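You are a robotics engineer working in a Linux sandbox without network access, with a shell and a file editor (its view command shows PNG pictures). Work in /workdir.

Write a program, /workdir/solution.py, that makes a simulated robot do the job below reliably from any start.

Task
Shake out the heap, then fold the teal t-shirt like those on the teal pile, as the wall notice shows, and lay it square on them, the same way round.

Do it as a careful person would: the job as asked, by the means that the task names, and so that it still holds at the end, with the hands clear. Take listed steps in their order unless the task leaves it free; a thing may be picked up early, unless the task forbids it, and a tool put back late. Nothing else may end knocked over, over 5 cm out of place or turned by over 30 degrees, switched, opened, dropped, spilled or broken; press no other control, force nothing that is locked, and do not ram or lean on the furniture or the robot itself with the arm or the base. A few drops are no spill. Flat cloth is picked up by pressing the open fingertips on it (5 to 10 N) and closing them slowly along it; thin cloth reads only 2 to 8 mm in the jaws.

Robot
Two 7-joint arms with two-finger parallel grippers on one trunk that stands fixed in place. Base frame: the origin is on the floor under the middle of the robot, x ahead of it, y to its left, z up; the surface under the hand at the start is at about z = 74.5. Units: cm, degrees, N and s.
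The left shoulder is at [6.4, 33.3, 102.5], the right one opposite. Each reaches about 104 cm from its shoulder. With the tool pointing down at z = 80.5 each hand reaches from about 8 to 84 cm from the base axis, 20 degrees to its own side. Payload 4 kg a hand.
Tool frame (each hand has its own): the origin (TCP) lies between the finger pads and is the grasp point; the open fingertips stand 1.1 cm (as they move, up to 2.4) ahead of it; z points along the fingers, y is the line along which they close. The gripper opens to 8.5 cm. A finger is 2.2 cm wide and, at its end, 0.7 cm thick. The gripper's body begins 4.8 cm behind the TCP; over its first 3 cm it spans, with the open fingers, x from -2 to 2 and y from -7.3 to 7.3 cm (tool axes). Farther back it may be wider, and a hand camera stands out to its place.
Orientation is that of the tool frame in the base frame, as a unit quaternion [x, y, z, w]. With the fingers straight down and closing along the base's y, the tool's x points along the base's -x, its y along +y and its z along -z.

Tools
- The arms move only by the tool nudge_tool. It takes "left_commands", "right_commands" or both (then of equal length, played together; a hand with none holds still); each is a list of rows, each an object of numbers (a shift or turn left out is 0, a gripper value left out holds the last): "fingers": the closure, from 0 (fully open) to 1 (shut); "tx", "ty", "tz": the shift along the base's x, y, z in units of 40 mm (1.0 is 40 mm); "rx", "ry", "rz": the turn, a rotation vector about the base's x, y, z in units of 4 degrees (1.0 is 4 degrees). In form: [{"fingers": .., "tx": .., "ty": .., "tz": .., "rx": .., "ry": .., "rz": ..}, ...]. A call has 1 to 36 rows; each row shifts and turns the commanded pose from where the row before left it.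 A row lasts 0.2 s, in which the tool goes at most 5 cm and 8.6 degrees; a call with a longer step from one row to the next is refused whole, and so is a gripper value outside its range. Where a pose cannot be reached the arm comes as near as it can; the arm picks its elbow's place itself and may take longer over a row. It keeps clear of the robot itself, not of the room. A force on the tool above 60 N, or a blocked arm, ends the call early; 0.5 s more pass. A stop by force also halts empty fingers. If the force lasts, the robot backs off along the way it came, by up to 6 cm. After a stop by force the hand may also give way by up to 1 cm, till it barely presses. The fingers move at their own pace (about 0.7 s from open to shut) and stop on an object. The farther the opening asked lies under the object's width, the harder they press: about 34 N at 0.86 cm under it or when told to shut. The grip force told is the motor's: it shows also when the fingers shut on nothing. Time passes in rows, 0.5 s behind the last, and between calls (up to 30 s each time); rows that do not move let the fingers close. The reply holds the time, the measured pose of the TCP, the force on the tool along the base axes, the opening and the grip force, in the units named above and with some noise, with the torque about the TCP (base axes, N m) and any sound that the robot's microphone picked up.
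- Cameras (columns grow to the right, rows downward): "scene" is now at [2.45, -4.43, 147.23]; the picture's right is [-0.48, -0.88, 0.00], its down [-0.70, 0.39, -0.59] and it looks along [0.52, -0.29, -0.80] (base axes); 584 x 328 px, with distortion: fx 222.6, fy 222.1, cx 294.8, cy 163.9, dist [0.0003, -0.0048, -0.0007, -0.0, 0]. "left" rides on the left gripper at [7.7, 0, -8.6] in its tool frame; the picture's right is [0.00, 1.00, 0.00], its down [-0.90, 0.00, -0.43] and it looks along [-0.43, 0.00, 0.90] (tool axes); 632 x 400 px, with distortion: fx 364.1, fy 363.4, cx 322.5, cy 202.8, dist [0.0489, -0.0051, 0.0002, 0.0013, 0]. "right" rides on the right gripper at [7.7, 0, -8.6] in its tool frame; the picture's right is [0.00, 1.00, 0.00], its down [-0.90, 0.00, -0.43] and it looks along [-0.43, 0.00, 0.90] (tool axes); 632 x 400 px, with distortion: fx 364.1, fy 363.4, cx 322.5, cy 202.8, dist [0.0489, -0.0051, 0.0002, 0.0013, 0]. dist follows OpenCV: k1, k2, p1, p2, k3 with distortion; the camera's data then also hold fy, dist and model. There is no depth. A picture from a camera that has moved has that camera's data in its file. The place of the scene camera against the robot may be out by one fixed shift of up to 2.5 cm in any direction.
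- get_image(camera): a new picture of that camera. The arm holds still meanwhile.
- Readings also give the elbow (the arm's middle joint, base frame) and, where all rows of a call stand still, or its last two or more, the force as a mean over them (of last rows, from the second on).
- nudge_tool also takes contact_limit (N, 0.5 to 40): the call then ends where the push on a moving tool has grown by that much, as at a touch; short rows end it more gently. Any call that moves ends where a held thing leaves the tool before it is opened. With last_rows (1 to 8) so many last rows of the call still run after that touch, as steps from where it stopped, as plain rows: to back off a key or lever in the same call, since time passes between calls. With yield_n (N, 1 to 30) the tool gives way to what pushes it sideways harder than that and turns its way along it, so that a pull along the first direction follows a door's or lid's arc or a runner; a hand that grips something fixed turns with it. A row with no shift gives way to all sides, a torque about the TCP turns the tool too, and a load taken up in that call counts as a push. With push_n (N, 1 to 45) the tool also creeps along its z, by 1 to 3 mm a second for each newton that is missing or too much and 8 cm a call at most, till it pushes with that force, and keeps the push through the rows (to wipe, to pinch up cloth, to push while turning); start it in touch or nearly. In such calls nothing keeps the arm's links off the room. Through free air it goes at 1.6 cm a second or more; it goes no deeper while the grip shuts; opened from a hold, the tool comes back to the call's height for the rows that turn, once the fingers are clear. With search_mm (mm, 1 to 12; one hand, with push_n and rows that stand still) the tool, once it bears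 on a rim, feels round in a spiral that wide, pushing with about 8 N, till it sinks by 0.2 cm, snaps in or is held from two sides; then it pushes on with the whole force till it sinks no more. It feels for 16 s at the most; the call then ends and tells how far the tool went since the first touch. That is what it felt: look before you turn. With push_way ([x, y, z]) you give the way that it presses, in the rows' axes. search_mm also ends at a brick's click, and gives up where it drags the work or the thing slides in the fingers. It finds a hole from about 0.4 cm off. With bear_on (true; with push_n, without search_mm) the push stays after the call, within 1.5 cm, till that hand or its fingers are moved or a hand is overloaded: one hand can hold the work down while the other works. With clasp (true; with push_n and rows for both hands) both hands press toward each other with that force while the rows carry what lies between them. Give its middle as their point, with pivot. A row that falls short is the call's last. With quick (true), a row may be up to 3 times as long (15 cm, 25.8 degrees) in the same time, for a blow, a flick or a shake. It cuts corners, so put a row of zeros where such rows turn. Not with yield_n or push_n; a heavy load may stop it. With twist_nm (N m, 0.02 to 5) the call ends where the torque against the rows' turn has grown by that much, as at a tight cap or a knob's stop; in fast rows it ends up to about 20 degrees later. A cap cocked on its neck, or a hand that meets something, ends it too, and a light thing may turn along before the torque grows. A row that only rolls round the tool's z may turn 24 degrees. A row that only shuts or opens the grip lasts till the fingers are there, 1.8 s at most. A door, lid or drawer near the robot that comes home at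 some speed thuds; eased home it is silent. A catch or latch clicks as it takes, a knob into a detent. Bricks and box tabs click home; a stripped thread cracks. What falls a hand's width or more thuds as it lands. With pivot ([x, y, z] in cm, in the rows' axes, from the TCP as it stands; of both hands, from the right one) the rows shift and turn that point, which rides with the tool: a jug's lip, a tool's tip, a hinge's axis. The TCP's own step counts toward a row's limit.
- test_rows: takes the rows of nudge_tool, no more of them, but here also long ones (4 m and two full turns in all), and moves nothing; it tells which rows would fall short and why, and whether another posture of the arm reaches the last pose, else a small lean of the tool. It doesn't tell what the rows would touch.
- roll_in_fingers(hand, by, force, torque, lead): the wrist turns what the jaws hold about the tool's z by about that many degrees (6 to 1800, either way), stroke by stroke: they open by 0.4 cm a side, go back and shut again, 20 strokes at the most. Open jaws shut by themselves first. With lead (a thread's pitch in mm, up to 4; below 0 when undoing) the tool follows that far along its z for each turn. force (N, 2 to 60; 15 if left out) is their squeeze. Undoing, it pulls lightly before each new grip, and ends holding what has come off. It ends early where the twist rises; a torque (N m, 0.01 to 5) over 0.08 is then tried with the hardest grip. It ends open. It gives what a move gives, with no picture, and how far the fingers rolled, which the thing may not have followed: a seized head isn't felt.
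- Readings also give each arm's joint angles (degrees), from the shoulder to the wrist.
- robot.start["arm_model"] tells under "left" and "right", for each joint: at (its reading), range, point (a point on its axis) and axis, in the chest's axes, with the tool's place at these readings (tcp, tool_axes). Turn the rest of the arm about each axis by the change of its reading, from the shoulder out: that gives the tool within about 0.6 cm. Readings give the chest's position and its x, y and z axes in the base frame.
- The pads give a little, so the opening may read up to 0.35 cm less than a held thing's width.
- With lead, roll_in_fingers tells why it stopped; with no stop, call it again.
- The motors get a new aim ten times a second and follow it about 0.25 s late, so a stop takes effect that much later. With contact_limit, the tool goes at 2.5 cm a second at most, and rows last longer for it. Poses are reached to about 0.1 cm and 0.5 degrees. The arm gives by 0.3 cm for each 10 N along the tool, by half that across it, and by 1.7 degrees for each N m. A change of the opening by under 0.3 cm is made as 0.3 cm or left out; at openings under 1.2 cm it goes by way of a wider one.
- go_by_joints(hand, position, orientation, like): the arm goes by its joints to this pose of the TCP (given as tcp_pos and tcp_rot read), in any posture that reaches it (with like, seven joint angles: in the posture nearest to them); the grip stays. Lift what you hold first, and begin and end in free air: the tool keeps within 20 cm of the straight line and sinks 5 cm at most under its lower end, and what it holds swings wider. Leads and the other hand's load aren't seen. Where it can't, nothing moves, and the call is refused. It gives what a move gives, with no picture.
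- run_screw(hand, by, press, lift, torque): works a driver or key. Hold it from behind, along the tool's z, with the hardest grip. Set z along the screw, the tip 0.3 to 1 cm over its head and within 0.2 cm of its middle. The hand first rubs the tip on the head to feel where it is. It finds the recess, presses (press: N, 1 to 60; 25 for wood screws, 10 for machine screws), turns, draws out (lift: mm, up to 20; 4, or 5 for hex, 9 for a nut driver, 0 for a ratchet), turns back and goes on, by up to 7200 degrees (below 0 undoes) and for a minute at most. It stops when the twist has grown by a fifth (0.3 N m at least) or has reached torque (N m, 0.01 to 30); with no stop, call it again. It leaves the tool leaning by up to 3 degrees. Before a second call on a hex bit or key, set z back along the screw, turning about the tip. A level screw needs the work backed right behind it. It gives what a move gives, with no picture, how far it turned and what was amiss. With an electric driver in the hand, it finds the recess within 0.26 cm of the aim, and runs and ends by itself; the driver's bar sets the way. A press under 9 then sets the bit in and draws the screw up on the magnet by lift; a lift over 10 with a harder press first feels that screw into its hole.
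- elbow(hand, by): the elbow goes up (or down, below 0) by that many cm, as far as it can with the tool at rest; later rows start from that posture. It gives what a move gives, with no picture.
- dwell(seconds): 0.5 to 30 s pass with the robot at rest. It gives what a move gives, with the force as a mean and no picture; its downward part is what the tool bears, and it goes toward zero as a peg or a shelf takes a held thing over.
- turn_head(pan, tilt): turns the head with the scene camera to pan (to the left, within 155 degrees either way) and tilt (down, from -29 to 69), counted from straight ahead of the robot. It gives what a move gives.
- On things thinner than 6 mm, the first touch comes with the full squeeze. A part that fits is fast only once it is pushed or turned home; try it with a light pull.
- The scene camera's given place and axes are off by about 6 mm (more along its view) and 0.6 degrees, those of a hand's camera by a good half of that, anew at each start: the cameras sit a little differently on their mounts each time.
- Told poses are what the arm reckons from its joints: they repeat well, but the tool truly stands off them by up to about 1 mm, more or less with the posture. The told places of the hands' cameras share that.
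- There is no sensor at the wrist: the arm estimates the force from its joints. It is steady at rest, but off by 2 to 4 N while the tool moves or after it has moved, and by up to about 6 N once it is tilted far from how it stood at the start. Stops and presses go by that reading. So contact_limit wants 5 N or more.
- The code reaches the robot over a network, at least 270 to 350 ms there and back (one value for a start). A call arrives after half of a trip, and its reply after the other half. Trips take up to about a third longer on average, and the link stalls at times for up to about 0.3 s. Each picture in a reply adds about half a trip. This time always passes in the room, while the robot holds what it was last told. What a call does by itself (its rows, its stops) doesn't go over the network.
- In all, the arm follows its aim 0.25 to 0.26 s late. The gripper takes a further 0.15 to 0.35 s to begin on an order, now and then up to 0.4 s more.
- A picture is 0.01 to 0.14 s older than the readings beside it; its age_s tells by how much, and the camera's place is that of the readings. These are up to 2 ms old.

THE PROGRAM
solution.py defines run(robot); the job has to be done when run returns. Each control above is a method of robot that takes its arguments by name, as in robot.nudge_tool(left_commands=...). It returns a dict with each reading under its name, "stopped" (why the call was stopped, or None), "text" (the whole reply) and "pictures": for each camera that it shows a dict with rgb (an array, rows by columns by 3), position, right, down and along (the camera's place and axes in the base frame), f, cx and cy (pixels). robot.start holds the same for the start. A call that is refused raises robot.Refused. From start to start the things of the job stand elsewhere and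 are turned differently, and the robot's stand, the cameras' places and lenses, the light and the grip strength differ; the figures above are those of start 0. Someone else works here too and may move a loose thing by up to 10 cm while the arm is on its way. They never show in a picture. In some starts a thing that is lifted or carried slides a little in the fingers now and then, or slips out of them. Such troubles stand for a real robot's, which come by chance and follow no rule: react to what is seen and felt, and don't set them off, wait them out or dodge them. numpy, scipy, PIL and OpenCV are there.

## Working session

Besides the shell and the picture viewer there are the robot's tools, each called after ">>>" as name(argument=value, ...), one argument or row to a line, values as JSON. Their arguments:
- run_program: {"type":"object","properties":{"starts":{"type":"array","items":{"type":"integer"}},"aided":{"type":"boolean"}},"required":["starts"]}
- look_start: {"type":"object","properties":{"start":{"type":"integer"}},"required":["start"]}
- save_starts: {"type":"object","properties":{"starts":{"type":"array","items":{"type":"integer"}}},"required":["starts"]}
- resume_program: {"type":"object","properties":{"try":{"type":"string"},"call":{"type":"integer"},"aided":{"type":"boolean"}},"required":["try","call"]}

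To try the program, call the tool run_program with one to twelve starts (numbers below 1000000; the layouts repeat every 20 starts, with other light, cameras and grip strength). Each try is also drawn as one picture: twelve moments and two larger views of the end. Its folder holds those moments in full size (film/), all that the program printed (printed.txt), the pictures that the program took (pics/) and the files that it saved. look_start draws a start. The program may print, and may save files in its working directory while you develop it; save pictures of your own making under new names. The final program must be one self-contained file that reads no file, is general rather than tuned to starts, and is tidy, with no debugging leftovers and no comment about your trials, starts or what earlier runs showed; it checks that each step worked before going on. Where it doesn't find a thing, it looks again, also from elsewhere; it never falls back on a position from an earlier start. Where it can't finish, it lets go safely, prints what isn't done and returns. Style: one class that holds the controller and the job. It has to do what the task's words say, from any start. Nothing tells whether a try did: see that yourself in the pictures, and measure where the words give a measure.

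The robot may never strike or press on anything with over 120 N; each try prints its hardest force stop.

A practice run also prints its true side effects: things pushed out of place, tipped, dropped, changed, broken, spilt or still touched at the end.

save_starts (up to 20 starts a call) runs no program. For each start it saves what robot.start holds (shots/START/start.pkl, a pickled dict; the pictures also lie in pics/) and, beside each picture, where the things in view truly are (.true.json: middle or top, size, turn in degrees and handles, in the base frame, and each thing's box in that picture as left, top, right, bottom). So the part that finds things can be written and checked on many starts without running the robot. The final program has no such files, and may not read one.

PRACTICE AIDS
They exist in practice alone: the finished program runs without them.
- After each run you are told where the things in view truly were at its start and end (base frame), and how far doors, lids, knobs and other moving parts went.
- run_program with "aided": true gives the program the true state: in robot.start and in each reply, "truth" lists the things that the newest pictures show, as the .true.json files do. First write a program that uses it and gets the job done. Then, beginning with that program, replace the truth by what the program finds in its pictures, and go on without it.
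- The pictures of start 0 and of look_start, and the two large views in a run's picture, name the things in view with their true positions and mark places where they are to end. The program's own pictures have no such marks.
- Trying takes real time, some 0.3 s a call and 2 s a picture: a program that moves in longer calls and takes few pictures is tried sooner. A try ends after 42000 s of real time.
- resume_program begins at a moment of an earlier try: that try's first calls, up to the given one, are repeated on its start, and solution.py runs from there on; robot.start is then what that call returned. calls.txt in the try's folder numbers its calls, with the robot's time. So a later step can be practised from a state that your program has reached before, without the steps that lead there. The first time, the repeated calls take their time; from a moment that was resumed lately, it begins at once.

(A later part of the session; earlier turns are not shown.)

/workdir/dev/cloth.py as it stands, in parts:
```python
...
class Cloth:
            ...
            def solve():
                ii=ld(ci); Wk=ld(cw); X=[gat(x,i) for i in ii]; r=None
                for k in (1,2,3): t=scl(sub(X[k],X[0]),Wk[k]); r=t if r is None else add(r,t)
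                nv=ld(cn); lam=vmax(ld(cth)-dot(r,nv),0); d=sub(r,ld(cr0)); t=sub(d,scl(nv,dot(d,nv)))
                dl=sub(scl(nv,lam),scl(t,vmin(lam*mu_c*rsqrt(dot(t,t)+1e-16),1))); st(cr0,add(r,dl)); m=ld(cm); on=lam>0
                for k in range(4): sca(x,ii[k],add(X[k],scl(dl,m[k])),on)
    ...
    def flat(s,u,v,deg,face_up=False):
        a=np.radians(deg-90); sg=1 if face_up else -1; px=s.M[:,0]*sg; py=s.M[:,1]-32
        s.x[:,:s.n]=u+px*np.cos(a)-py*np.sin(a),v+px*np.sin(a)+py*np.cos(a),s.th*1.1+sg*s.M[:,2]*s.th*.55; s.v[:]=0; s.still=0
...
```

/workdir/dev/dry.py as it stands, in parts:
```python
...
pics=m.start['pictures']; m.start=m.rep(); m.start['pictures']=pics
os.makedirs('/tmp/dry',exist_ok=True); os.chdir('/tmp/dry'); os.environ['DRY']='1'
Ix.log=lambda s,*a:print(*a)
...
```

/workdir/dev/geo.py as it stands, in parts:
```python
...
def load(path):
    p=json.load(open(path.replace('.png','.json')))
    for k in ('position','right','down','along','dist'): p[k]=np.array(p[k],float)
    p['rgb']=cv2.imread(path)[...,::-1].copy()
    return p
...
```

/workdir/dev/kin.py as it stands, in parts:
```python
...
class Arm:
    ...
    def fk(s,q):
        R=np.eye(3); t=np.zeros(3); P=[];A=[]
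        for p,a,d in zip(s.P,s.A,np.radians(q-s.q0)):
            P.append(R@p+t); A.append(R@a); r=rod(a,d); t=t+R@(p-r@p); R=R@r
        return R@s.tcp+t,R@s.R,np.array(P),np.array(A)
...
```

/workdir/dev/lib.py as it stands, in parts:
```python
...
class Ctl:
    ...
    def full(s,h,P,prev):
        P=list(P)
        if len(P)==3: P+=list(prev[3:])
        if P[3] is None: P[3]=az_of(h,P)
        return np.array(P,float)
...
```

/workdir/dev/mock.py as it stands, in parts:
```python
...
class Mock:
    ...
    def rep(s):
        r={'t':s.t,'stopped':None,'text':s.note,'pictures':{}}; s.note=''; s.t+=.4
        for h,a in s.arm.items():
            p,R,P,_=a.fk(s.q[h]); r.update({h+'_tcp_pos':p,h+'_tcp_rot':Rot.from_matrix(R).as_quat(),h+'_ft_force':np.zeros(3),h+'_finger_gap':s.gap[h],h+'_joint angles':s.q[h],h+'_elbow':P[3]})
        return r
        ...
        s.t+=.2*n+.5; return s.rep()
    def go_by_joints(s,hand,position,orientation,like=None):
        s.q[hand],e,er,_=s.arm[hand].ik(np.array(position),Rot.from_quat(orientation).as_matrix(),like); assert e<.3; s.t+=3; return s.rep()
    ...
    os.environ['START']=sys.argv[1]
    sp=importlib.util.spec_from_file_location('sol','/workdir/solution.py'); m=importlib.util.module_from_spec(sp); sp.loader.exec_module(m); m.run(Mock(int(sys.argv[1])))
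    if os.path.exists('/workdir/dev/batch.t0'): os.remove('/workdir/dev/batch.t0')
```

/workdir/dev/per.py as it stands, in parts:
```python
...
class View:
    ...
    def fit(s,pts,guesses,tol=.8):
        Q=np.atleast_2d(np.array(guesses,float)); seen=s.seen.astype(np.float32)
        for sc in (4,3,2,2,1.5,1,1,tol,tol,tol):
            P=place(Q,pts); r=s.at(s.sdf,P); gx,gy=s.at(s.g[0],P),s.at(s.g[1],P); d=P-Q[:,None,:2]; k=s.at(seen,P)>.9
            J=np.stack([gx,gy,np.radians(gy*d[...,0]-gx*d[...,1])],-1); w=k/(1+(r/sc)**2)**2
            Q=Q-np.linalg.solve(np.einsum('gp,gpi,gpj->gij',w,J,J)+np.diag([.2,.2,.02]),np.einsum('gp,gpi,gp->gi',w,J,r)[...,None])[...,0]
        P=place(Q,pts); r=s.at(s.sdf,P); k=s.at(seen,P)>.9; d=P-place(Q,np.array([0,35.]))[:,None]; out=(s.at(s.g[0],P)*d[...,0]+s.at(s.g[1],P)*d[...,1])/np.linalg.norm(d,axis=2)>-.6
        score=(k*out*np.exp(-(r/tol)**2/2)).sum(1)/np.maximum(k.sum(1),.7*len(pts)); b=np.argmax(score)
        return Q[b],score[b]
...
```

View /workdir/dev/o.png

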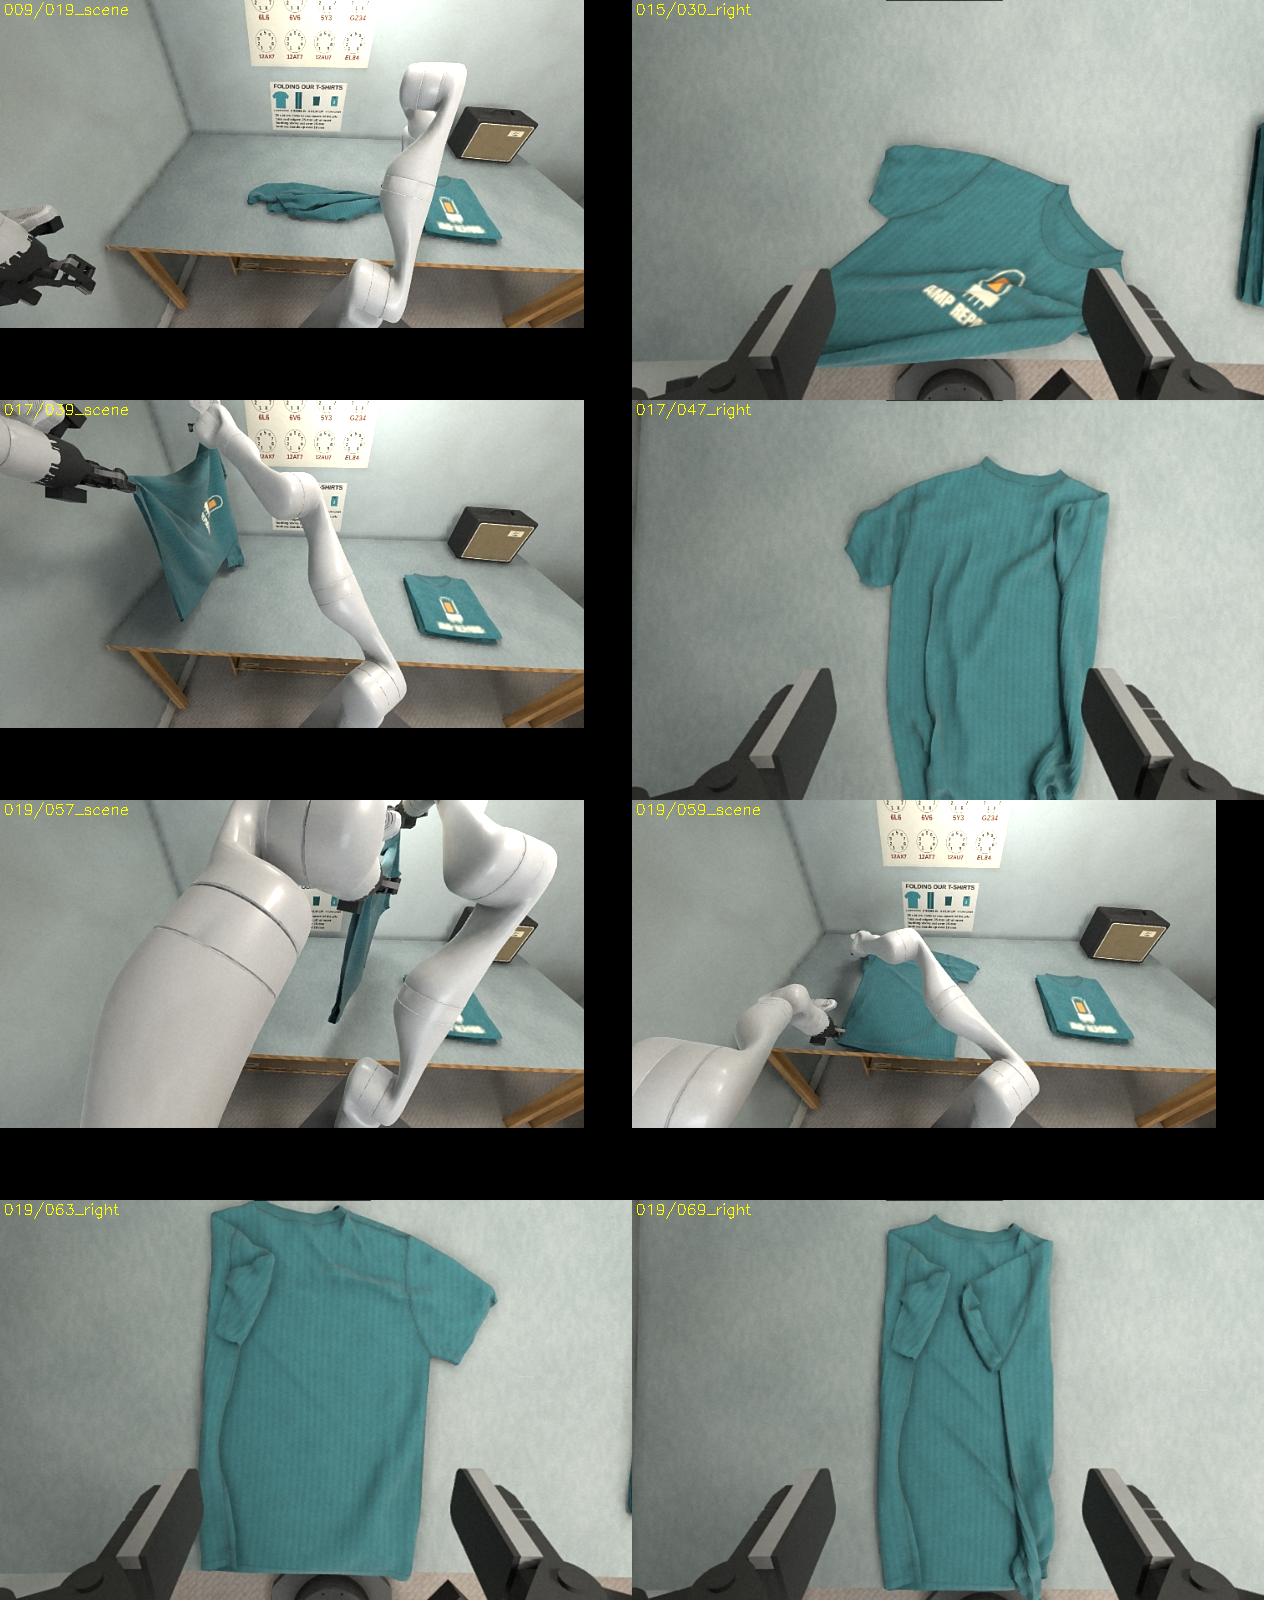

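```bash
mkdir -p /workdir/dev/src; cd /workdir/dev/src; cat > a_base.py <<'E'
"""Shake out the teal t-shirt, fold it as the wall notice shows and lay it on the pile.

Places are given in the table's frame: u runs to the right along the table, v away from the
robot and z up from its top, in cm. A *frame* is (u, v, turn) of a thing lying on the table.
A *pose* of a hand is (u, v, z) of its shut fingertips, their lean from straight down toward
u and v, and the heading of the hand's camera, in degrees.

Only the right hand reaches the pile, and it takes two hands to lay the folded shirt down flat.
So the pile is slid to where both reach, and slid back with the shirt on it.
"""
import re
from types import SimpleNamespace

import cv2
import numpy as np
from scipy import ndimage
from scipy.spatial.transform import Rotation

L, R = "left", "right"
AXES = np.array([[-1, -1, 0], [1, -1, 0], [0, 0, 2 ** .5]]) / 2 ** .5   # u, v, z in the base frame
ORIGIN = np.array([0, 0, 74.5])
NEAR_EDGE, BACK_EDGE = 48.6, 120.5
SHOULDER = {L: AXES @ ([6.4, 33.3, 102.5] - ORIGIN), R: AXES @ ([6.4, -33.3, 102.5] - ORIGIN)}
UPPER_ARM, FOREARM, HAND, FINGERTIP = 42.08, 31.44, 33.35, 2.4
OPEN, EMPTY = 8.5, 0.15                 # openings: widest, and less than any cloth reads

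# One half of the flat shirt, from the middle of its hem, and the size of a folded one.
HEM, PIT, CUFF, TIP = (22.4, 0), (22.6, 40), (26.2, 37.3), (35.4, 48)
SLEEVE_TOP, SHOULDER_END, NECK = (28.6, 55), (20.5, 60.6), (7.8, 67)
WIDTH, LENGTH, PILE_TOP = 28.6, 37.2, 3.9

# The map that pictures are drawn onto.
PIXELS = 4.0
MAP_U, MAP_V = np.meshgrid(np.arange(-66, 104, 1 / PIXELS), np.arange(36, 121, 1 / PIXELS))
MAP_CORNER = np.array([MAP_U[0, 0], MAP_V[0, 0]])


def unit(azimuth):
    angle = np.radians(azimuth)
    return np.stack([np.cos(angle), np.sin(angle)], -1)


def bearing(way):
    return np.degrees(np.arctan2(way[..., 1], way[..., 0]))


def place(frame, points):
    """Where points given in a frame (or in each of many frames) lie on the table."""
    frame, points = np.asarray(frame, float), np.asarray(points, float)
    if frame.ndim > 1 and points.ndim > 1:
        frame = frame[:, None]
    turn = frame[..., 2]
    return frame[..., :2] + points[..., :1] * unit(turn) + points[..., 1:] * unit(turn + 90)


def within(frame, points):
    """Points on the table, as seen from a frame."""
    return place([0, 0, -frame[2]], np.asarray(points) - frame[:2])


def outline(corners, side=1, step=1.0):
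    """Evenly spaced points and their outward normals along an anticlockwise polyline."""
    corners = np.array(corners, float)
    run = np.r_[0, np.cumsum(np.linalg.norm(np.diff(corners, axis=0), axis=1))]
    marks = np.arange(step / 2, run[-1], step)
    points = np.stack([np.interp(marks, run, corners[:, k]) for k in (0, 1)], 1)
    normals = unit(bearing(np.gradient(points, axis=0)) - 90)
    return np.stack([points, normals]) * [side, 1]


# ---------------------------------------------------------------- poses of the hands

def pose(at, height, azimuth=90.0, tilt=0.0, heading=None):
    """Fingertips over `at`, leaning by `tilt` toward `azimuth`."""
    return np.r_[at[:2], height, tilt * unit(azimuth), azimuth if heading is None else heading]


def shifted(p, way=(0, 0), up=0.0):
    return p + np.r_[way, up, 0, 0, 0]


def attitude(p):
    """The tool's axes (as columns) in the table's frame."""
    p = np.asarray(p)
    lean = Rotation.from_rotvec(np.radians(np.stack([p[..., 4], -p[..., 3], 0 * p[..., 3]], -1)))
    down = Rotation.from_euler("xz", np.stack([0 * p[..., 5] + 180, p[..., 5]], -1), degrees=True)
    return (lean * down).as_matrix()


def pose_from(tips, axes, near):
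    """The pose of these tool axes, with its heading unwound to lie near `near`."""
    lean = np.degrees(np.arccos(np.clip(-axes[2, 2], -1, 1))) * unit(bearing(axes[:, 2]))
    heading = -bearing((attitude(np.r_[tips, lean, 0]).T @ axes)[:, 0])
    return np.r_[tips, lean, (heading - near + 180) % 360 - 180 + near]


def pointing(lean):
    tilt = np.radians(np.linalg.norm(lean, axis=-1, keepdims=True))
    return np.concatenate([np.sin(tilt) * unit(bearing(lean)), -np.cos(tilt)], -1)


def strain(hand, tips, way):
    """How far the elbow and the wrist go beyond their easy range with the fingers along `way`."""
    wrist = np.asarray(tips) - HAND * way - SHOULDER[hand]
    out = np.hypot(wrist[..., 0], wrist[..., 1])
    span = np.hypot(out, wrist[..., 2])
    elbow = np.arccos(np.clip((span ** 2 - UPPER_ARM ** 2 - FOREARM ** 2) / (2 * UPPER_ARM * FOREARM), -1, 1))
    slope = np.arctan2(out, wrist[..., 2]) + elbow \
        - np.arctan2(FOREARM * np.sin(elbow), UPPER_ARM + FOREARM * np.cos(elbow))
    outward = (way[..., :2] * wrist[..., :2]).sum(-1) / out
    bend = np.degrees(np.arccos(np.clip(np.sin(slope) * outward + np.cos(slope) * way[..., 2], -1, 1)))
    bend *= np.sign(np.cos(slope) * outward - np.sin(slope) * way[..., 2])
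    excess = [20 * (span - 71.5), 6 * (np.degrees(elbow) - 141), 3 * (10 - bend), 3 * (bend - 105), 3 * (12 - out)]
    return np.maximum(excess, 0).sum(0)


def eased(hand, p):
    """The pose, leaning more or less where the arm needs it."""
    way = p[3:5] + 8 * unit(bearing(p[:2] - SHOULDER[hand][:2]))
    more = np.arange(-60, 100, .5)
    leans = p[3:5] + more[:, None] * unit(bearing(way))
    return np.r_[p[:3], leans[np.argmin(np.abs(more) + strain(hand, p[:3], pointing(leans)))], p[5]]


def fingertip_retreat(gap):
    """How far open fingertips stand behind shut ones."""
    return 1.3 * (gap / OPEN) ** 2.6


def stance(hand, at, closing, gap, height=0.0, scoop=0.0, pitch=0.0, heading=None, firm=False):
    """A reachable pose whose lower fingertip rests at `height`, the jaws' middle over `at`.

    The jaws close along azimuth `closing` (if `firm`, exactly; else the tips are kept level
    instead). They lean by `scoop` that way, and by about `pitch` toward the camera's heading.
    """
    wanted = bearing(at - SHOULDER[hand][:2]) if heading is None else heading
    square = closing + 90 + 180 * np.round((wanted - closing - 90) / 180)
    swing, bank = ([0.], np.arange(-10, 11, 2.)) if firm else (np.arange(-60, 61, 2.), [0.])
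    swing, bank, nod = (g.ravel() for g in np.meshgrid(swing, bank, np.arange(-30, 66, 1.)))
    sideways = (bank + scoop) * np.sign(unit(closing) @ unit(square + 90))
    axes = Rotation.from_euler("yxz", np.c_[nod, 180 + sideways, square + swing], degrees=True).as_matrix()
    cost = np.abs(swing) + 1.5 * np.abs(bank) + .7 * np.abs(nod - pitch)
    axes = axes[np.argmin(cost + strain(hand, np.r_[at, height + 1], axes[:, :, 2]))]
    tips = np.r_[at, height] + fingertip_retreat(gap) * axes[:, 2]
    tips[:2] += .8 * np.clip(4 * axes[2, 0], -1, 1) * axes[:2, 0]
    tips[2] += 1.1 * abs(axes[2, 0]) + (gap / 2 + .7) * abs(axes[2, 1])
    return pose_from(tips, axes, square)


def arc(start, end, rise):
    """Waypoints that carry a held edge over from one pose to another."""
    shape = (.1, .4), (.4, 1), (.6, 1), (.88, .5), (1, 0)
    return [shifted(start + (end - start) * share, up=rise * part) for share, part in shape]


# ---------------------------------------------------------------- pictures

def project(picture, points):
    """Pixel places of points given in the table's frame."""
    camera = np.array([picture[k] for k in ("right", "down", "along")], float)
    seen = (points @ AXES + ORIGIN - np.array(picture["position"], float)) @ camera.T
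    x, y = (seen[..., k] / np.maximum(seen[..., 2], 1e-3) for k in (0, 1))
    k1, k2, p1, p2, k3 = picture["dist"]
    r2 = np.minimum(x * x + y * y, 4)
    radial = 1 + k1 * r2 + k2 * r2 ** 2 + k3 * r2 ** 3
    return (picture["f"] * (x * radial + 2 * p1 * x * y + p2 * (r2 + 2 * x * x)) + picture["cx"],
            picture["fy"] * (y * radial + p1 * (r2 + 2 * y * y) + 2 * p2 * x * y) + picture["cy"])


def unhidden(picture, gap):
    """The pixels of a hand's camera that its own fingers leave free."""
    free = np.ones(picture["rgb"].shape[:2], np.float32)
    tip = FINGERTIP + .1 - fingertip_retreat(gap)
    profile = (-.15, tip), (1.2, tip), (-.15, -3), (2.2, -1.5), (4.5, -5)
    for side in (-1, 1):
        finger = np.array([[x, side * (gap / 2 + y), z] for x in (-1.3, 1.3) for y, z in profile])
        seen = (finger - [7.7, 0, -8.6]) @ np.array([[0, 1, 0], [-.9, 0, -.43], [-.43, 0, .9]]).T
        pixels = seen[:, :2] / seen[:, 2:] * picture["f"] + [picture["cx"], picture["cy"]]
        cv2.fillConvexPoly(free, cv2.convexHull(pixels.astype(np.int32)), 0)
    free[:3] = 0
    return cv2.erode(free, np.ones((9, 9)))


def top_view(picture, gap, height):
    """A hand's picture on the map, for things at this height: what is seen, teal, and print."""
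    cols, rows = (a.astype(np.float32) for a in project(picture, np.dstack([MAP_U, MAP_V, 0 * MAP_U + height])))
    rgb = cv2.remap(cv2.GaussianBlur(picture["rgb"].astype(np.float32), (0, 0), .7), cols, rows, cv2.INTER_LINEAR)
    seen = cv2.remap(unhidden(picture, gap), cols, rows, cv2.INTER_LINEAR) > .99
    hue = np.log((rgb[..., 1] + rgb[..., 2]) / 2 + 6) - np.log(rgb[..., 0] + 6)
    on_table = hue[seen & (MAP_V > NEAR_EDGE + 1.5)]
    table_hue = np.percentile(on_table, 15) if on_table.size else 0
    teal = ndimage.binary_opening(seen & (hue > min(table_hue, .3) + .33))
    away, nearest = ndimage.distance_transform_edt(~seen, return_indices=True)
    cloth = ndimage.binary_fill_holes(teal[tuple(nearest)] & (away < 6 * PIXELS))
    return SimpleNamespace(rgb=rgb, seen=seen, cloth=cloth, printed=cloth & seen & ~teal)


def patch(view, near, least=40):
    """The patch of cloth nearest to a place, with its rim and the distance from that; or None."""
    labels, _ = ndimage.label(view.cloth)
    large = np.bincount(labels[view.seen], minlength=labels.max() + 1) > least * PIXELS ** 2
    large[0] = False
    if not large.any():
        return None
    mask = labels == labels.flat[np.argmin(np.where(large[labels], np.hypot(MAP_U - near[0], MAP_V - near[1]), 1e9))]
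    outside = ndimage.distance_transform_edt(~mask) - ndimage.distance_transform_edt(mask) + mask - .5
    outside = ndimage.gaussian_filter(outside / PIXELS, 1)
    rim = max(cv2.findContours(mask.astype(np.uint8), cv2.RETR_EXTERNAL, cv2.CHAIN_APPROX_NONE)[0], key=len)
    rim = outline(rim[::-1, 0] / PIXELS + MAP_CORNER, step=.5)[0]
    return SimpleNamespace(
        mask=mask, seen=view.seen.astype(np.float32), outside=outside, slope=np.gradient(outside, 1 / PIXELS)[::-1],
        rim=rim, points=np.c_[MAP_U[mask], MAP_V[mask]], area=mask.sum() / PIXELS ** 2,
        print_points=np.c_[MAP_U[mask & view.printed], MAP_V[mask & view.printed]])


def sample(field, points):
    cells = (np.asarray(points) - MAP_CORNER) * PIXELS
    return ndimage.map_coordinates(field, [cells[..., 1], cells[..., 0]], order=1, mode="nearest")


def fit(cloth, shape, guesses, tolerance=.8):
    """The frame in which an outline best follows the patch's rim, and the share of it that does."""
    frames = np.atleast_2d(np.array(guesses, float))
    for scale in (4, 3, 2, 2, 1.5, 1, 1, tolerance, tolerance, tolerance, None):
        points = place(frames, shape[0])
        miss, seen = sample(cloth.outside, points), sample(cloth.seen, points) > .9
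        slope = np.stack([sample(s, points) for s in cloth.slope], -1)
        alike = seen & ((slope * place(frames * [0, 0, 1], shape[1])).sum(-1) > .3)
        if scale:
            arm = points - frames[:, None, :2]
            rate = np.dstack([slope, np.radians(slope[..., 1] * arm[..., 0] - slope[..., 0] * arm[..., 1])])
            weight = alike / (1 + (miss / scale) ** 2) ** 2
            normal = np.einsum("gp,gpi,gpj->gij", weight, rate, rate) + np.diag([.2, .2, .02])
            frames = frames - np.linalg.solve(normal, np.einsum("gp,gpi,gp->gi", weight, rate, miss)[..., None])[..., 0]
    share = (alike * np.exp(-(miss / tolerance) ** 2 / 2)).sum(1) / np.maximum(seen.sum(1), .7 * seen.shape[1])
    return frames[np.argmax(share)], share.max()


def edge_along(cloth, start, azimuth, reach):
    """Where a line from inside the patch leaves it, if that is in view; else None."""
    line = start + np.arange(0, reach, .05)[:, None] * unit(azimuth)
    beyond = np.nonzero(sample(cloth.outside, line) > 0)[0]
    if len(beyond) and beyond[0] and sample(cloth.seen, line[beyond[:1]])[0] > .9:
        return line[beyond[0]]
    return None


def box(cloth):
    """The frame and the size of the upright rectangle that a folded shirt fills."""
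    def spans(turn, share):
        return np.percentile(place([0, 0, -turn], cloth.rim), [share, 100 - share], axis=0)
    turn = min(np.arange(-40, 40, .5), key=lambda t: np.prod(np.diff(spans(t, 4), axis=0)))
    low, high = np.c_[spans(turn, 9)[:, 0], spans(turn, 1.5)[:, 1]]
    return np.r_[place([0, 0, turn], (low + high) / 2), turn], high - low


E
cat > b_ctl.py <<'E'
class ShirtFolder:
    """Drives the two arms and does the job. A step that goes wrong raises RuntimeError."""

    def __init__(self, robot):
        self.robot = robot
        self.reading = robot.start
        self.poses = {}                 # where each hand will be once the queued rows have run
        self.rows = []                  # per row: hand -> (pose, opening or None)
        self.holding = set()
        self.pile = None                # the pile's frame when last seen
        for hand in (L, R):
            self.resync(hand)

    # ------------------------------------------------------------ moving

    def measured(self, hand):
        """The place of the hand's TCP and its axes, in the base frame."""
        return np.array(self.reading[hand + "_tcp_pos"]), Rotation.from_quat(self.reading[hand + "_tcp_rot"]).as_matrix()

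    def resync(self, hand):
        tcp, axes = self.measured(hand)
        tips = AXES @ (tcp + FINGERTIP * axes[:, 2] - ORIGIN)
        self.poses[hand] = pose_from(tips, AXES @ axes, self.poses[hand][5] if hand in self.poses else 90)

    def gap(self, hand):
        return self.reading[hand + "_finger_gap"]

    def go(self, paths, step=4.8, turn=8.0, gaps=None):
        """Queue a joint move of the hands through their waypoints (or to a single pose)."""
        paths = {hand: list(np.atleast_2d(path)) for hand, path in paths.items()}
        count = max(map(len, paths.values()))
        fine, effort = {}, 1e-9
        for hand, path in paths.items():
            path = [self.poses[hand]] * (count + 1 - len(path)) + path
            between = [eased(hand, p) for a, b in zip(path, path[1:]) for p in np.linspace(a, b, 17)[1:]]
            fine[hand] = np.array(path[:1] + between)
            axes = attitude(fine[hand])
            shifts = np.linalg.norm(np.diff(fine[hand][:, :3] - FINGERTIP * axes[:, :, 2], axis=0), axis=1)
            turns = np.degrees(Rotation.from_matrix(axes[1:] @ axes[:-1].transpose(0, 2, 1)).magnitude())
            effort = np.maximum(effort, np.maximum(shifts / step, turns / turn))
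            self.poses[hand] = fine[hand][-1]
        run = np.r_[0, np.cumsum(effort)]
        for mark in np.linspace(0, run[-1], int(np.ceil(run[-1])) + 1)[1:]:
            self.rows.append({hand: (np.array([np.interp(mark, run, column) for column in fine[hand].T]),
                                     (gaps or {}).get(hand)) for hand in paths})

    def creep(self, gaps, count, way=(0, 0), up=.05):
        """Queue rows that barely move, while the fingers go to these openings."""
        for _ in range(count):
            for hand in gaps:
                self.poses[hand] = shifted(self.poses[hand], way, up)
            self.rows.append({hand: (self.poses[hand], gap) for hand, gap in gaps.items()})

    def commands(self, hand, rows, longest):
        tcp, axes = self.measured(hand)
        commands = []
        for row in rows:
            p, gap = row.get(hand, (None, None))
            shift = turn = np.zeros(3)
            if p is not None:
                aim = AXES.T @ attitude(p)
                shift = p[:3] @ AXES + ORIGIN - FINGERTIP * aim[:, 2] - tcp
                turn = Rotation.from_matrix(aim @ axes.T).as_rotvec(degrees=True)
                shift = shift * min(1, 4.98 * longest / (np.linalg.norm(shift) + 1e-9))
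                turn = turn * min(1, 8.55 * longest / (np.linalg.norm(turn) + 1e-9))
                tcp, axes = tcp + shift, Rotation.from_rotvec(turn, degrees=True).as_matrix() @ axes
            commands.append(dict(zip(("tx", "ty", "tz", "rx", "ry", "rz"), (np.r_[shift, turn] / 4).tolist())))
            if gap is not None:
                commands[-1]["fingers"] = float(1 - gap / OPEN)
        return commands

    def play(self, **options):
        """Run the queued rows, and check that the hands got there and kept what they held."""
        rows, self.rows = self.rows, []
        while rows:
            part = rows[:int(np.ceil(len(rows) / np.ceil(len(rows) / 36)))]
            hands = [hand for hand in (L, R) if any(hand in row for row in part)]
            self.reading = self.robot.nudge_tool(
                **{hand + "_commands": self.commands(hand, part, 3 if options.get("quick") else 1) for hand in hands},
                **options)
            self.holding -= {hand for row in part for hand in row if row[hand][1]}
            stop = str(self.reading["stopped"] or "")
            row = re.search(r"stopped in row (\d+)", self.reading["text"])
            trouble = None
            if any(self.gap(hand) < EMPTY for hand in self.holding):
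                trouble = "the cloth slipped out of the fingers"
            elif stop and not (row and "left the tool" in self.reading["text"]):
                trouble = "a move was stopped: " + stop
            elif "out of reach" in self.reading["text"]:
                trouble = "a place is out of reach"
            if trouble:
                for hand in (L, R):
                    self.resync(hand)
                raise RuntimeError(trouble)
            rows = rows[max(1, int(row.group(1)) - 1) if stop else len(part):]

    # ------------------------------------------------------------ looking

    def view(self, hand, height=.4):
        return top_view(self.robot.get_image(camera=hand)["pictures"][hand], self.gap(hand), height)

    def overhead(self, at):
        """The right hand's pose from which its camera sees the table round a place."""
        spot = np.array([at[0], at[1] - 6])
        return pose(spot, 51, np.clip(bearing(spot - SHOULDER[R][:2]) + 5, 62, 95), 22, 90)

    def look(self, at, height=.4):
        """Bring the right hand over a place, open, and return what its camera sees."""
        here, there = self.poses[R], self.overhead(at)
        clear = [shifted(here, up=14 - here[2])] if here[2] < 12 else []
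        self.go({R: clear + [there]}, gaps={R: OPEN})
        self.play()
        return self.view(R, height)

E
cat > e_pile.py <<'E'
    # ------------------------------------------------------------ the pile

    def find_pile(self, near):
        """Look at the pile from right above it, and note its frame."""
        half = np.array([WIDTH, LENGTH]) / 2
        shape = outline(half * [(-1, .75), (-1, -1), (1, -1), (1, .75)])
        for _ in range(4):
            cloth = patch(self.look(near, PILE_TOP - .6), near, least=300)
            if cloth is None:
                near = np.array([(near[0] + 30) % 90, 78])
                continue
            frame, share = fit(cloth, shape, [np.r_[cloth.points.mean(0), turn] for turn in range(-30, 31, 15)])
            if share > .6 and np.linalg.norm(frame[:2] - near[:2]) < 9:
                self.pile = frame
                return frame
            near = frame[:2]
        raise RuntimeError("the pile is not in view")

    def push_pile(self, goal):
        """Slide the pile along one arc to a frame, with both open fingertips against a long side."""
        start = self.pile
        turn, chord = goal[2] - start[2], goal[:2] - start[:2]
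        way = within(np.r_[0, 0, start[2] + turn / 2], chord)
        side = -np.sign(way[0])
        offset = np.clip((WIDTH / 2 * way[1] * side + 300 * np.radians(turn)) / -way[0], -9, 9)
        frames = [np.r_[start[:2] + share * place([0, 0, turn * (share - 1) / 2], chord), start[2] + turn * share]
                  for share in np.linspace(0, 1, 7)]

        def against(frame, clear):
            at = place(frame, [side * (WIDTH / 2 + 1.1 + clear), offset])
            return stance(R, at, frame[2] + 90, OPEN, .5, pitch=0 if side > 0 else 20, heading=0, firm=True)

        ready = against(start, 3.5)
        self.go({R: [shifted(ready, up=16), ready]}, gaps={R: OPEN})
        self.go({R: against(start, -1)}, step=1.2)
        self.go({R: [against(frame, 0) for frame in frames[1:]]}, step=3)
        self.go({R: against(goal, 3.5)}, step=2)
        self.play()

    def move_pile(self, goal, tolerance):
        """Push the pile until it lies this near to a frame."""
        for _ in range(3):
            self.push_pile(goal)
            miss = within(goal, self.find_pile(goal[:2])[:2])
            if abs(miss[0]) < tolerance:
                return
        raise RuntimeError("the pile did not go where it was pushed")

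E
cat > ../hooks.py <<'E'


# ---- dev hooks
import json, os, sys, time
np.set_printoptions(precision=1, suppress=True, linewidth=190)
DRY = bool(os.environ.get('DRY'))
def start_no():
    try: return int(os.getcwd().split('start')[-1])
    except Exception: return int(os.environ.get('START', 0))
def tt(p): return (np.asarray(p, float) - ORIGIN) @ AXES.T
class Spy:
    def __init__(s, r):
        s.r = r; s.start = r.start; s.Refused = r.Refused; s.t0 = time.time(); s.out = sys.stdout if DRY else open('log.txt', 'w'); s.n = 0; s.last = r.start; s.slabs = None; s.shirt = None; s.prev = ''; s.limit = None
        s.log('begin', time.strftime('%H:%M:%S'))
    def log(s, *a): print(*a, file=s.out, flush=True)
    def who(s):
        f = sys._getframe(2); o = []
        while f:
            if f.f_code.co_name not in ('play', 'view', 'run', 'dev', '<module>', 'f', 'work') and 'self' in f.f_locals and isinstance(f.f_locals['self'], ShirtFolder): o.append(f.f_code.co_name)
            f = f.f_back
        return '<'.join(o[:2])
    def nudge_tool(s, **k):
        if s.limit and time.time() > s.limit: raise KeyboardInterrupt
        r = s.last = s.r.nudge_tool(**k); s.n += 1; o = f"#{s.n}[{r['t']:.1f}|{time.time()-s.t0:.0f}] {s.who()}({len(k.get('left_commands') or k.get('right_commands'))})"
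        for h in (L, R):
            if h + '_commands' in k:
                p = tt(np.array(r[h+'_tcp_pos']) + 2.4 * Rotation.from_quat(r[h+'_tcp_rot']).as_matrix()[:, 2])
                o += f" {h[0].upper()}{p} F{(AXES@r[h+'_ft_force']).round().astype(int)} g{r[h+'_finger_gap']:.2f}" + (f" q{','.join(str(round(x)) for x in r[h+'_joint angles'])}" if DRY or r['stopped'] else '')
        for l in r['text'].split('\n'):
            if l and not l.startswith(('t:', 'left_', 'right_', 'chest', 'head pan', 'stops so far', 'taken')) and 'allow a turn' not in l: o += '\n   ! ' + l[:200]
        s.log(o); return r
    def get_image(s, camera):
        r = s.r.get_image(camera=camera); s.n += 1; tr = r.get('truth'); o = ''; sl = []
        for t in (tr['things'] if isinstance(tr, dict) else tr or []):
            if 'own_corners' in t: s.shirt = t; o += f" shirt {tt(t['own_corners']).round(1).tolist()} neck {tt(t['neck'])} open {t['lies_open']} top {t['top_z']-74.5:.1f}"
            elif 'folded' in t['name']: sl.append(np.r_[tt(t['centre']), t['yaw'] + 135])
        if sl: s.slabs = sorted(sl, key=lambda x: -x[2]); o += ' pile ' + ' '.join(str(x[[0, 1, 3]]) for x in s.slabs)
        s.log(f'#{s.n} pic {camera}' + (o if o != s.prev else '')); s.prev = o; return r
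    def turn_head(s, **k): s.n += 1; s.last = s.r.turn_head(**k); return s.last
    def dwell(s, **k): s.n += 1; s.last = s.r.dwell(**k); return s.last
def dev(robot, f, minutes=None):
    spy = Spy(robot); c = ShirtFolder(spy); c.log = spy.log; g = globals(); g['print'] = spy.log
    if minutes: spy.limit = time.time() + 60 * minutes
    for name in ('fit', 'box'):
        def wrap(fn=g[name], name=name):
            def w(*a, **k):
                r = fn(*a, **k); spy.log('  ', name, sys._getframe(1).f_code.co_name, r[0], np.round(r[1], 2).tolist()); return r
            return w
        g[name] = wrap()
    try: f(c)
    except RuntimeError as e: spy.log('ERROR', e)
    except KeyboardInterrupt: spy.log('LATE')
    finally: json.dump({k: np.asarray(v).tolist() for k, v in spy.last.items() if 'joint angles' in k or 'gap' in k}, open('end.json', 'w'))
E
cat > ../x23.py <<'E'
def job(c):
    c.robot.turn_head(pan=-50,tilt=40)
    c.go({L:pose((-34,38),22,85,15)}); c.look(np.array([-11,74.])); c.look(np.array([-11,86.]))
    home=c.find_pile(np.array([60,78.]))
    c.push_pile(np.array([26,69.,0])); c.robot.get_image(camera='scene'); c.find_pile(np.array([26,69.]))
    c.push_pile(home); c.robot.get_image(camera='scene'); c.find_pile(home[:2])
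def run(robot): dev(robot,job)
E
cat > ../build.sh <<'E'
#!/bin/sh
# build.sh [experiment]: solution.py = src/* (+ hooks + experiment)
cd /workdir/dev
if [ -n "$1" ]; then cat src/[a-y]_*.py hooks.py $1.py > ../solution.py; else cat src/*.py > ../solution.py; fi
E
cat > ../dry2.py <<'E'
"""dry2.py START [end.json]: kinematic run of solution.py with drawn pictures"""
import sys,os,json,importlib.util
sys.path.insert(0,'/workdir/dev'); os.environ['DRY']='1'; os.environ['START']=sys.argv[1]
from mock import *
import cv2
sp=importlib.util.spec_from_file_location('sol','/workdir/solution.py'); x=importlib.util.module_from_spec(sp); sp.loader.exec_module(x)
class M(Mock):
    things={}
    def nudge_tool(s,**k):
        r=Mock.nudge_tool(s,**k); r['text']+=f"clear {s.clear} j6 {np.round(s.j6)} dq {s.dq:.0f}"*bool(s.clear[0]<14 or s.j6[0]<9 or s.dq>22 or s.j6[1]>112); return r
    def get_image(s,camera):
        p=dict(s.start['pictures'][camera]); s.t+=.4
        if camera!='scene':
            c,Rm,_,_=s.arm[camera].fk(s.q[camera]); p.update(position=c+Rm@[7.7,0,-8.6],right=Rm@[0,1,0],down=Rm@[-.903,0,-.43],along=Rm@[-.43,0,.903])
        im=np.full(p['rgb'].shape,(150,160,158),np.uint8)
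        for poly,z in s.things.values():
            P=x.outline(np.r_[poly,poly[:1]])[0]; cv2.fillPoly(im,[(np.stack(x.project(p,np.c_[P,0*P[:,0]+z]),1).clip(-3e3,3e3)*8).astype(np.int32)],(40,110,115),shift=3)
        p['rgb']=im; return {'pictures':{camera:p}}
m=M(int(sys.argv[1]))
if len(sys.argv)>2:
    st=json.load(open(sys.argv[2]))
    for h in ('left','right'): m.q[h]=np.array(st[h+'_joint angles'],float); m.gap[h]=st[h+'_finger_gap']
    m.start={**m.start,**m.rep(),'pictures':m.start['pictures']}
def slab(F,w=28.6,h=37.2): return x.place(F,np.array([(-1,-1),(1,-1),(1,1),(-1,1)])*[w/2,h/2])
half=np.array([x.HEM,x.PIT,x.CUFF,x.TIP,x.SLEEVE_TOP,x.SHOULDER_END,x.NECK]); SHIRT=np.r_[half,[(0,64.5)],half[::-1]*[-1,1]]
def after(name,f):
    if hasattr(x.ShirtFolder,name):
        o=getattr(x.ShirtFolder,name)
        def w(c,*a,**k): r=o(c,*a,**k); f(c,*a); return r
        setattr(x.ShirtFolder,name,w)
m.things['pile']=slab(eval(os.environ.get('PILE','(65.7,76.2,-4)'))),3.3
after('push_pile',lambda c,g:m.things.update(pile=(slab(g),3.3)))
if os.path.exists('/workdir/dev/script.py'): exec(open('/workdir/dev/script.py').read())
os.makedirs('/tmp/dry',exist_ok=True); os.chdir('/tmp/dry'); x.run(m)
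E
cd ..; sh build.sh x23; python3 dry2.py 0; PILE="(68,84,12)" python3 dry2.py 2;  PILE="(53,71,-13)" python3 dry2.py 3
```

```text
begin 16:04:35
begin 16:04:36
begin 16:04:36Traceback (most recent call last):
  File "/workdir/dev/dry2.py", line 34, in <module>
    os.makedirs('/tmp/dry',exist_ok=True); os.chdir('/tmp/dry'); x.run(m)
                                                                 ~~~~~^^^
  File "/workdir/solution.py", line 478, in run
    def run(robot): dev(robot,job)
                    ~~~^^^^^^^^^^^
  File "/workdir/solution.py", line 468, in dev
    try: f(c)
         ~^^^
  File "/workdir/solution.py", line 474, in job
    c.go({L:pose((-34,38),22,85,15)}); c.look(np.array([-11,74.])); c.look(np.array([-11,86.]))
                                       ~~~~~~^^^^^^^^^^^^^^^^^^^^^
  File "/workdir/solution.py", line 368, in look
    self.play()
    ~~~~~~~~~^^
  File "/workdir/solution.py", line 334, in play
    self.reading = self.robot.nudge_tool(
                   ~~~~~~~~~~~~~~~~~~~~~^
        **{hand + "_commands": self.commands(hand, part, 3 if options.get("quick") else 1) for hand in hands},
        ^^^^^^^^^^^^^^^^^^^^^^^^^^^^^^^^^^^^^^^^^^^^^^^^^^^^^^^^^^^^^^^^^^^^^^^^^^^^^^^^^^^^^^^^^^^^^^^^^^^^^^
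        **options)
        ^^^^^^^^^^
  File "/workdir/solution.py", line 449, in nudge_tool
    s.log(o); return r
    ~~~~~^^^
  File "/workdir/solution.py", line 433, in log
    def log(s, *a): print(*a, file=s.out, flush=True)
                    ~~~~~^^^^^^^^^^^^^^^^^^^^^^^^^^^^
TypeError: Spy.log() got an unexpected keyword argument 'file'
Traceback (most recent call last):
  File "/workdir/dev/dry2.py", line 34, in <module>
    os.makedirs('/tmp/dry',exist_ok=True); os.chdir('/tmp/dry'); x.run(m)
                                                                 ~~~~~^^^
  File "/workdir/solution.py", line 478, in run
    def run(robot): dev(robot,job)
                    ~~~^^^^^^^^^^^
  File "/workdir/solution.py", line 468, in dev
    try: f(c)
         ~^^^
  File "/workdir/solution.py", line 474, in job
    c.go({L:pose((-34,38),22,85,15)}); c.look(np.array([-11,74.])); c.look(np.array([-11,86.]))
                                       ~~~~~~^^^^^^^^^^^^^^^^^^^^^
  File "/workdir/solution.py", line 368, in look
    self.play()
    ~~~~~~~~~^^
  File "/workdir/solution.py", line 334, in play
    self.reading = self.robot.nudge_tool(
                   ~~~~~~~~~~~~~~~~~~~~~^
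  File "/workdir/solution.py", line 449, in nudge_tool
    s.log(o); return r
    ~~~~~^^^
  File "/workdir/solution.py", line 433, in log
    def log(s, *a): print(*a, file=s.out, flush=True)
                    ~~~~~^^^^^^^^^^^^^^^^^^^^^^^^^^^^
TypeError: Spy.log() got an unexpected keyword argument 'file'
Traceback (most recent call last):
  File "/workdir/dev/dry2.py", line 34, in <module>
    os.makedirs('/tmp/dry',exist_ok=True); os.chdir('/tmp/dry'); x.run(m)
                                                                 ~~~~~^^^
  File "/workdir/solution.py", line 478, in run
    def run(robot): dev(robot,job)
                    ~~~^^^^^^^^^^^
  File "/workdir/solution.py", line 468, in dev
    try: f(c)
         ~^^^
  File "/workdir/solution.py", line 474, in job
    c.go({L:pose((-34,38),22,85,15)}); c.look(np.array([-11,74.])); c.look(np.array([-11,86.]))
                                       ~~~~~~^^^^^^^^^^^^^^^^^^^^^
  File "/workdir/solution.py", line 368, in look
    self.play()
    ~~~~~~~~~^^
  File "/workdir/solution.py", line 334, in play
    self.reading = self.robot.nudge_tool(
                   ~~~~~~~~~~~~~~~~~~~~~^
  File "/workdir/solution.py", line 449, in nudge_tool
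    s.log(o); return r
    ~~~~~^^^
  File "/workdir/solution.py", line 433, in log
    def log(s, *a): print(*a, file=s.out, flush=True)
                    ~~~~~^^^^^^^^^^^^^^^^^^^^^^^^^^^^
TypeError: Spy.log() got an unexpected keyword argument 'file'
```

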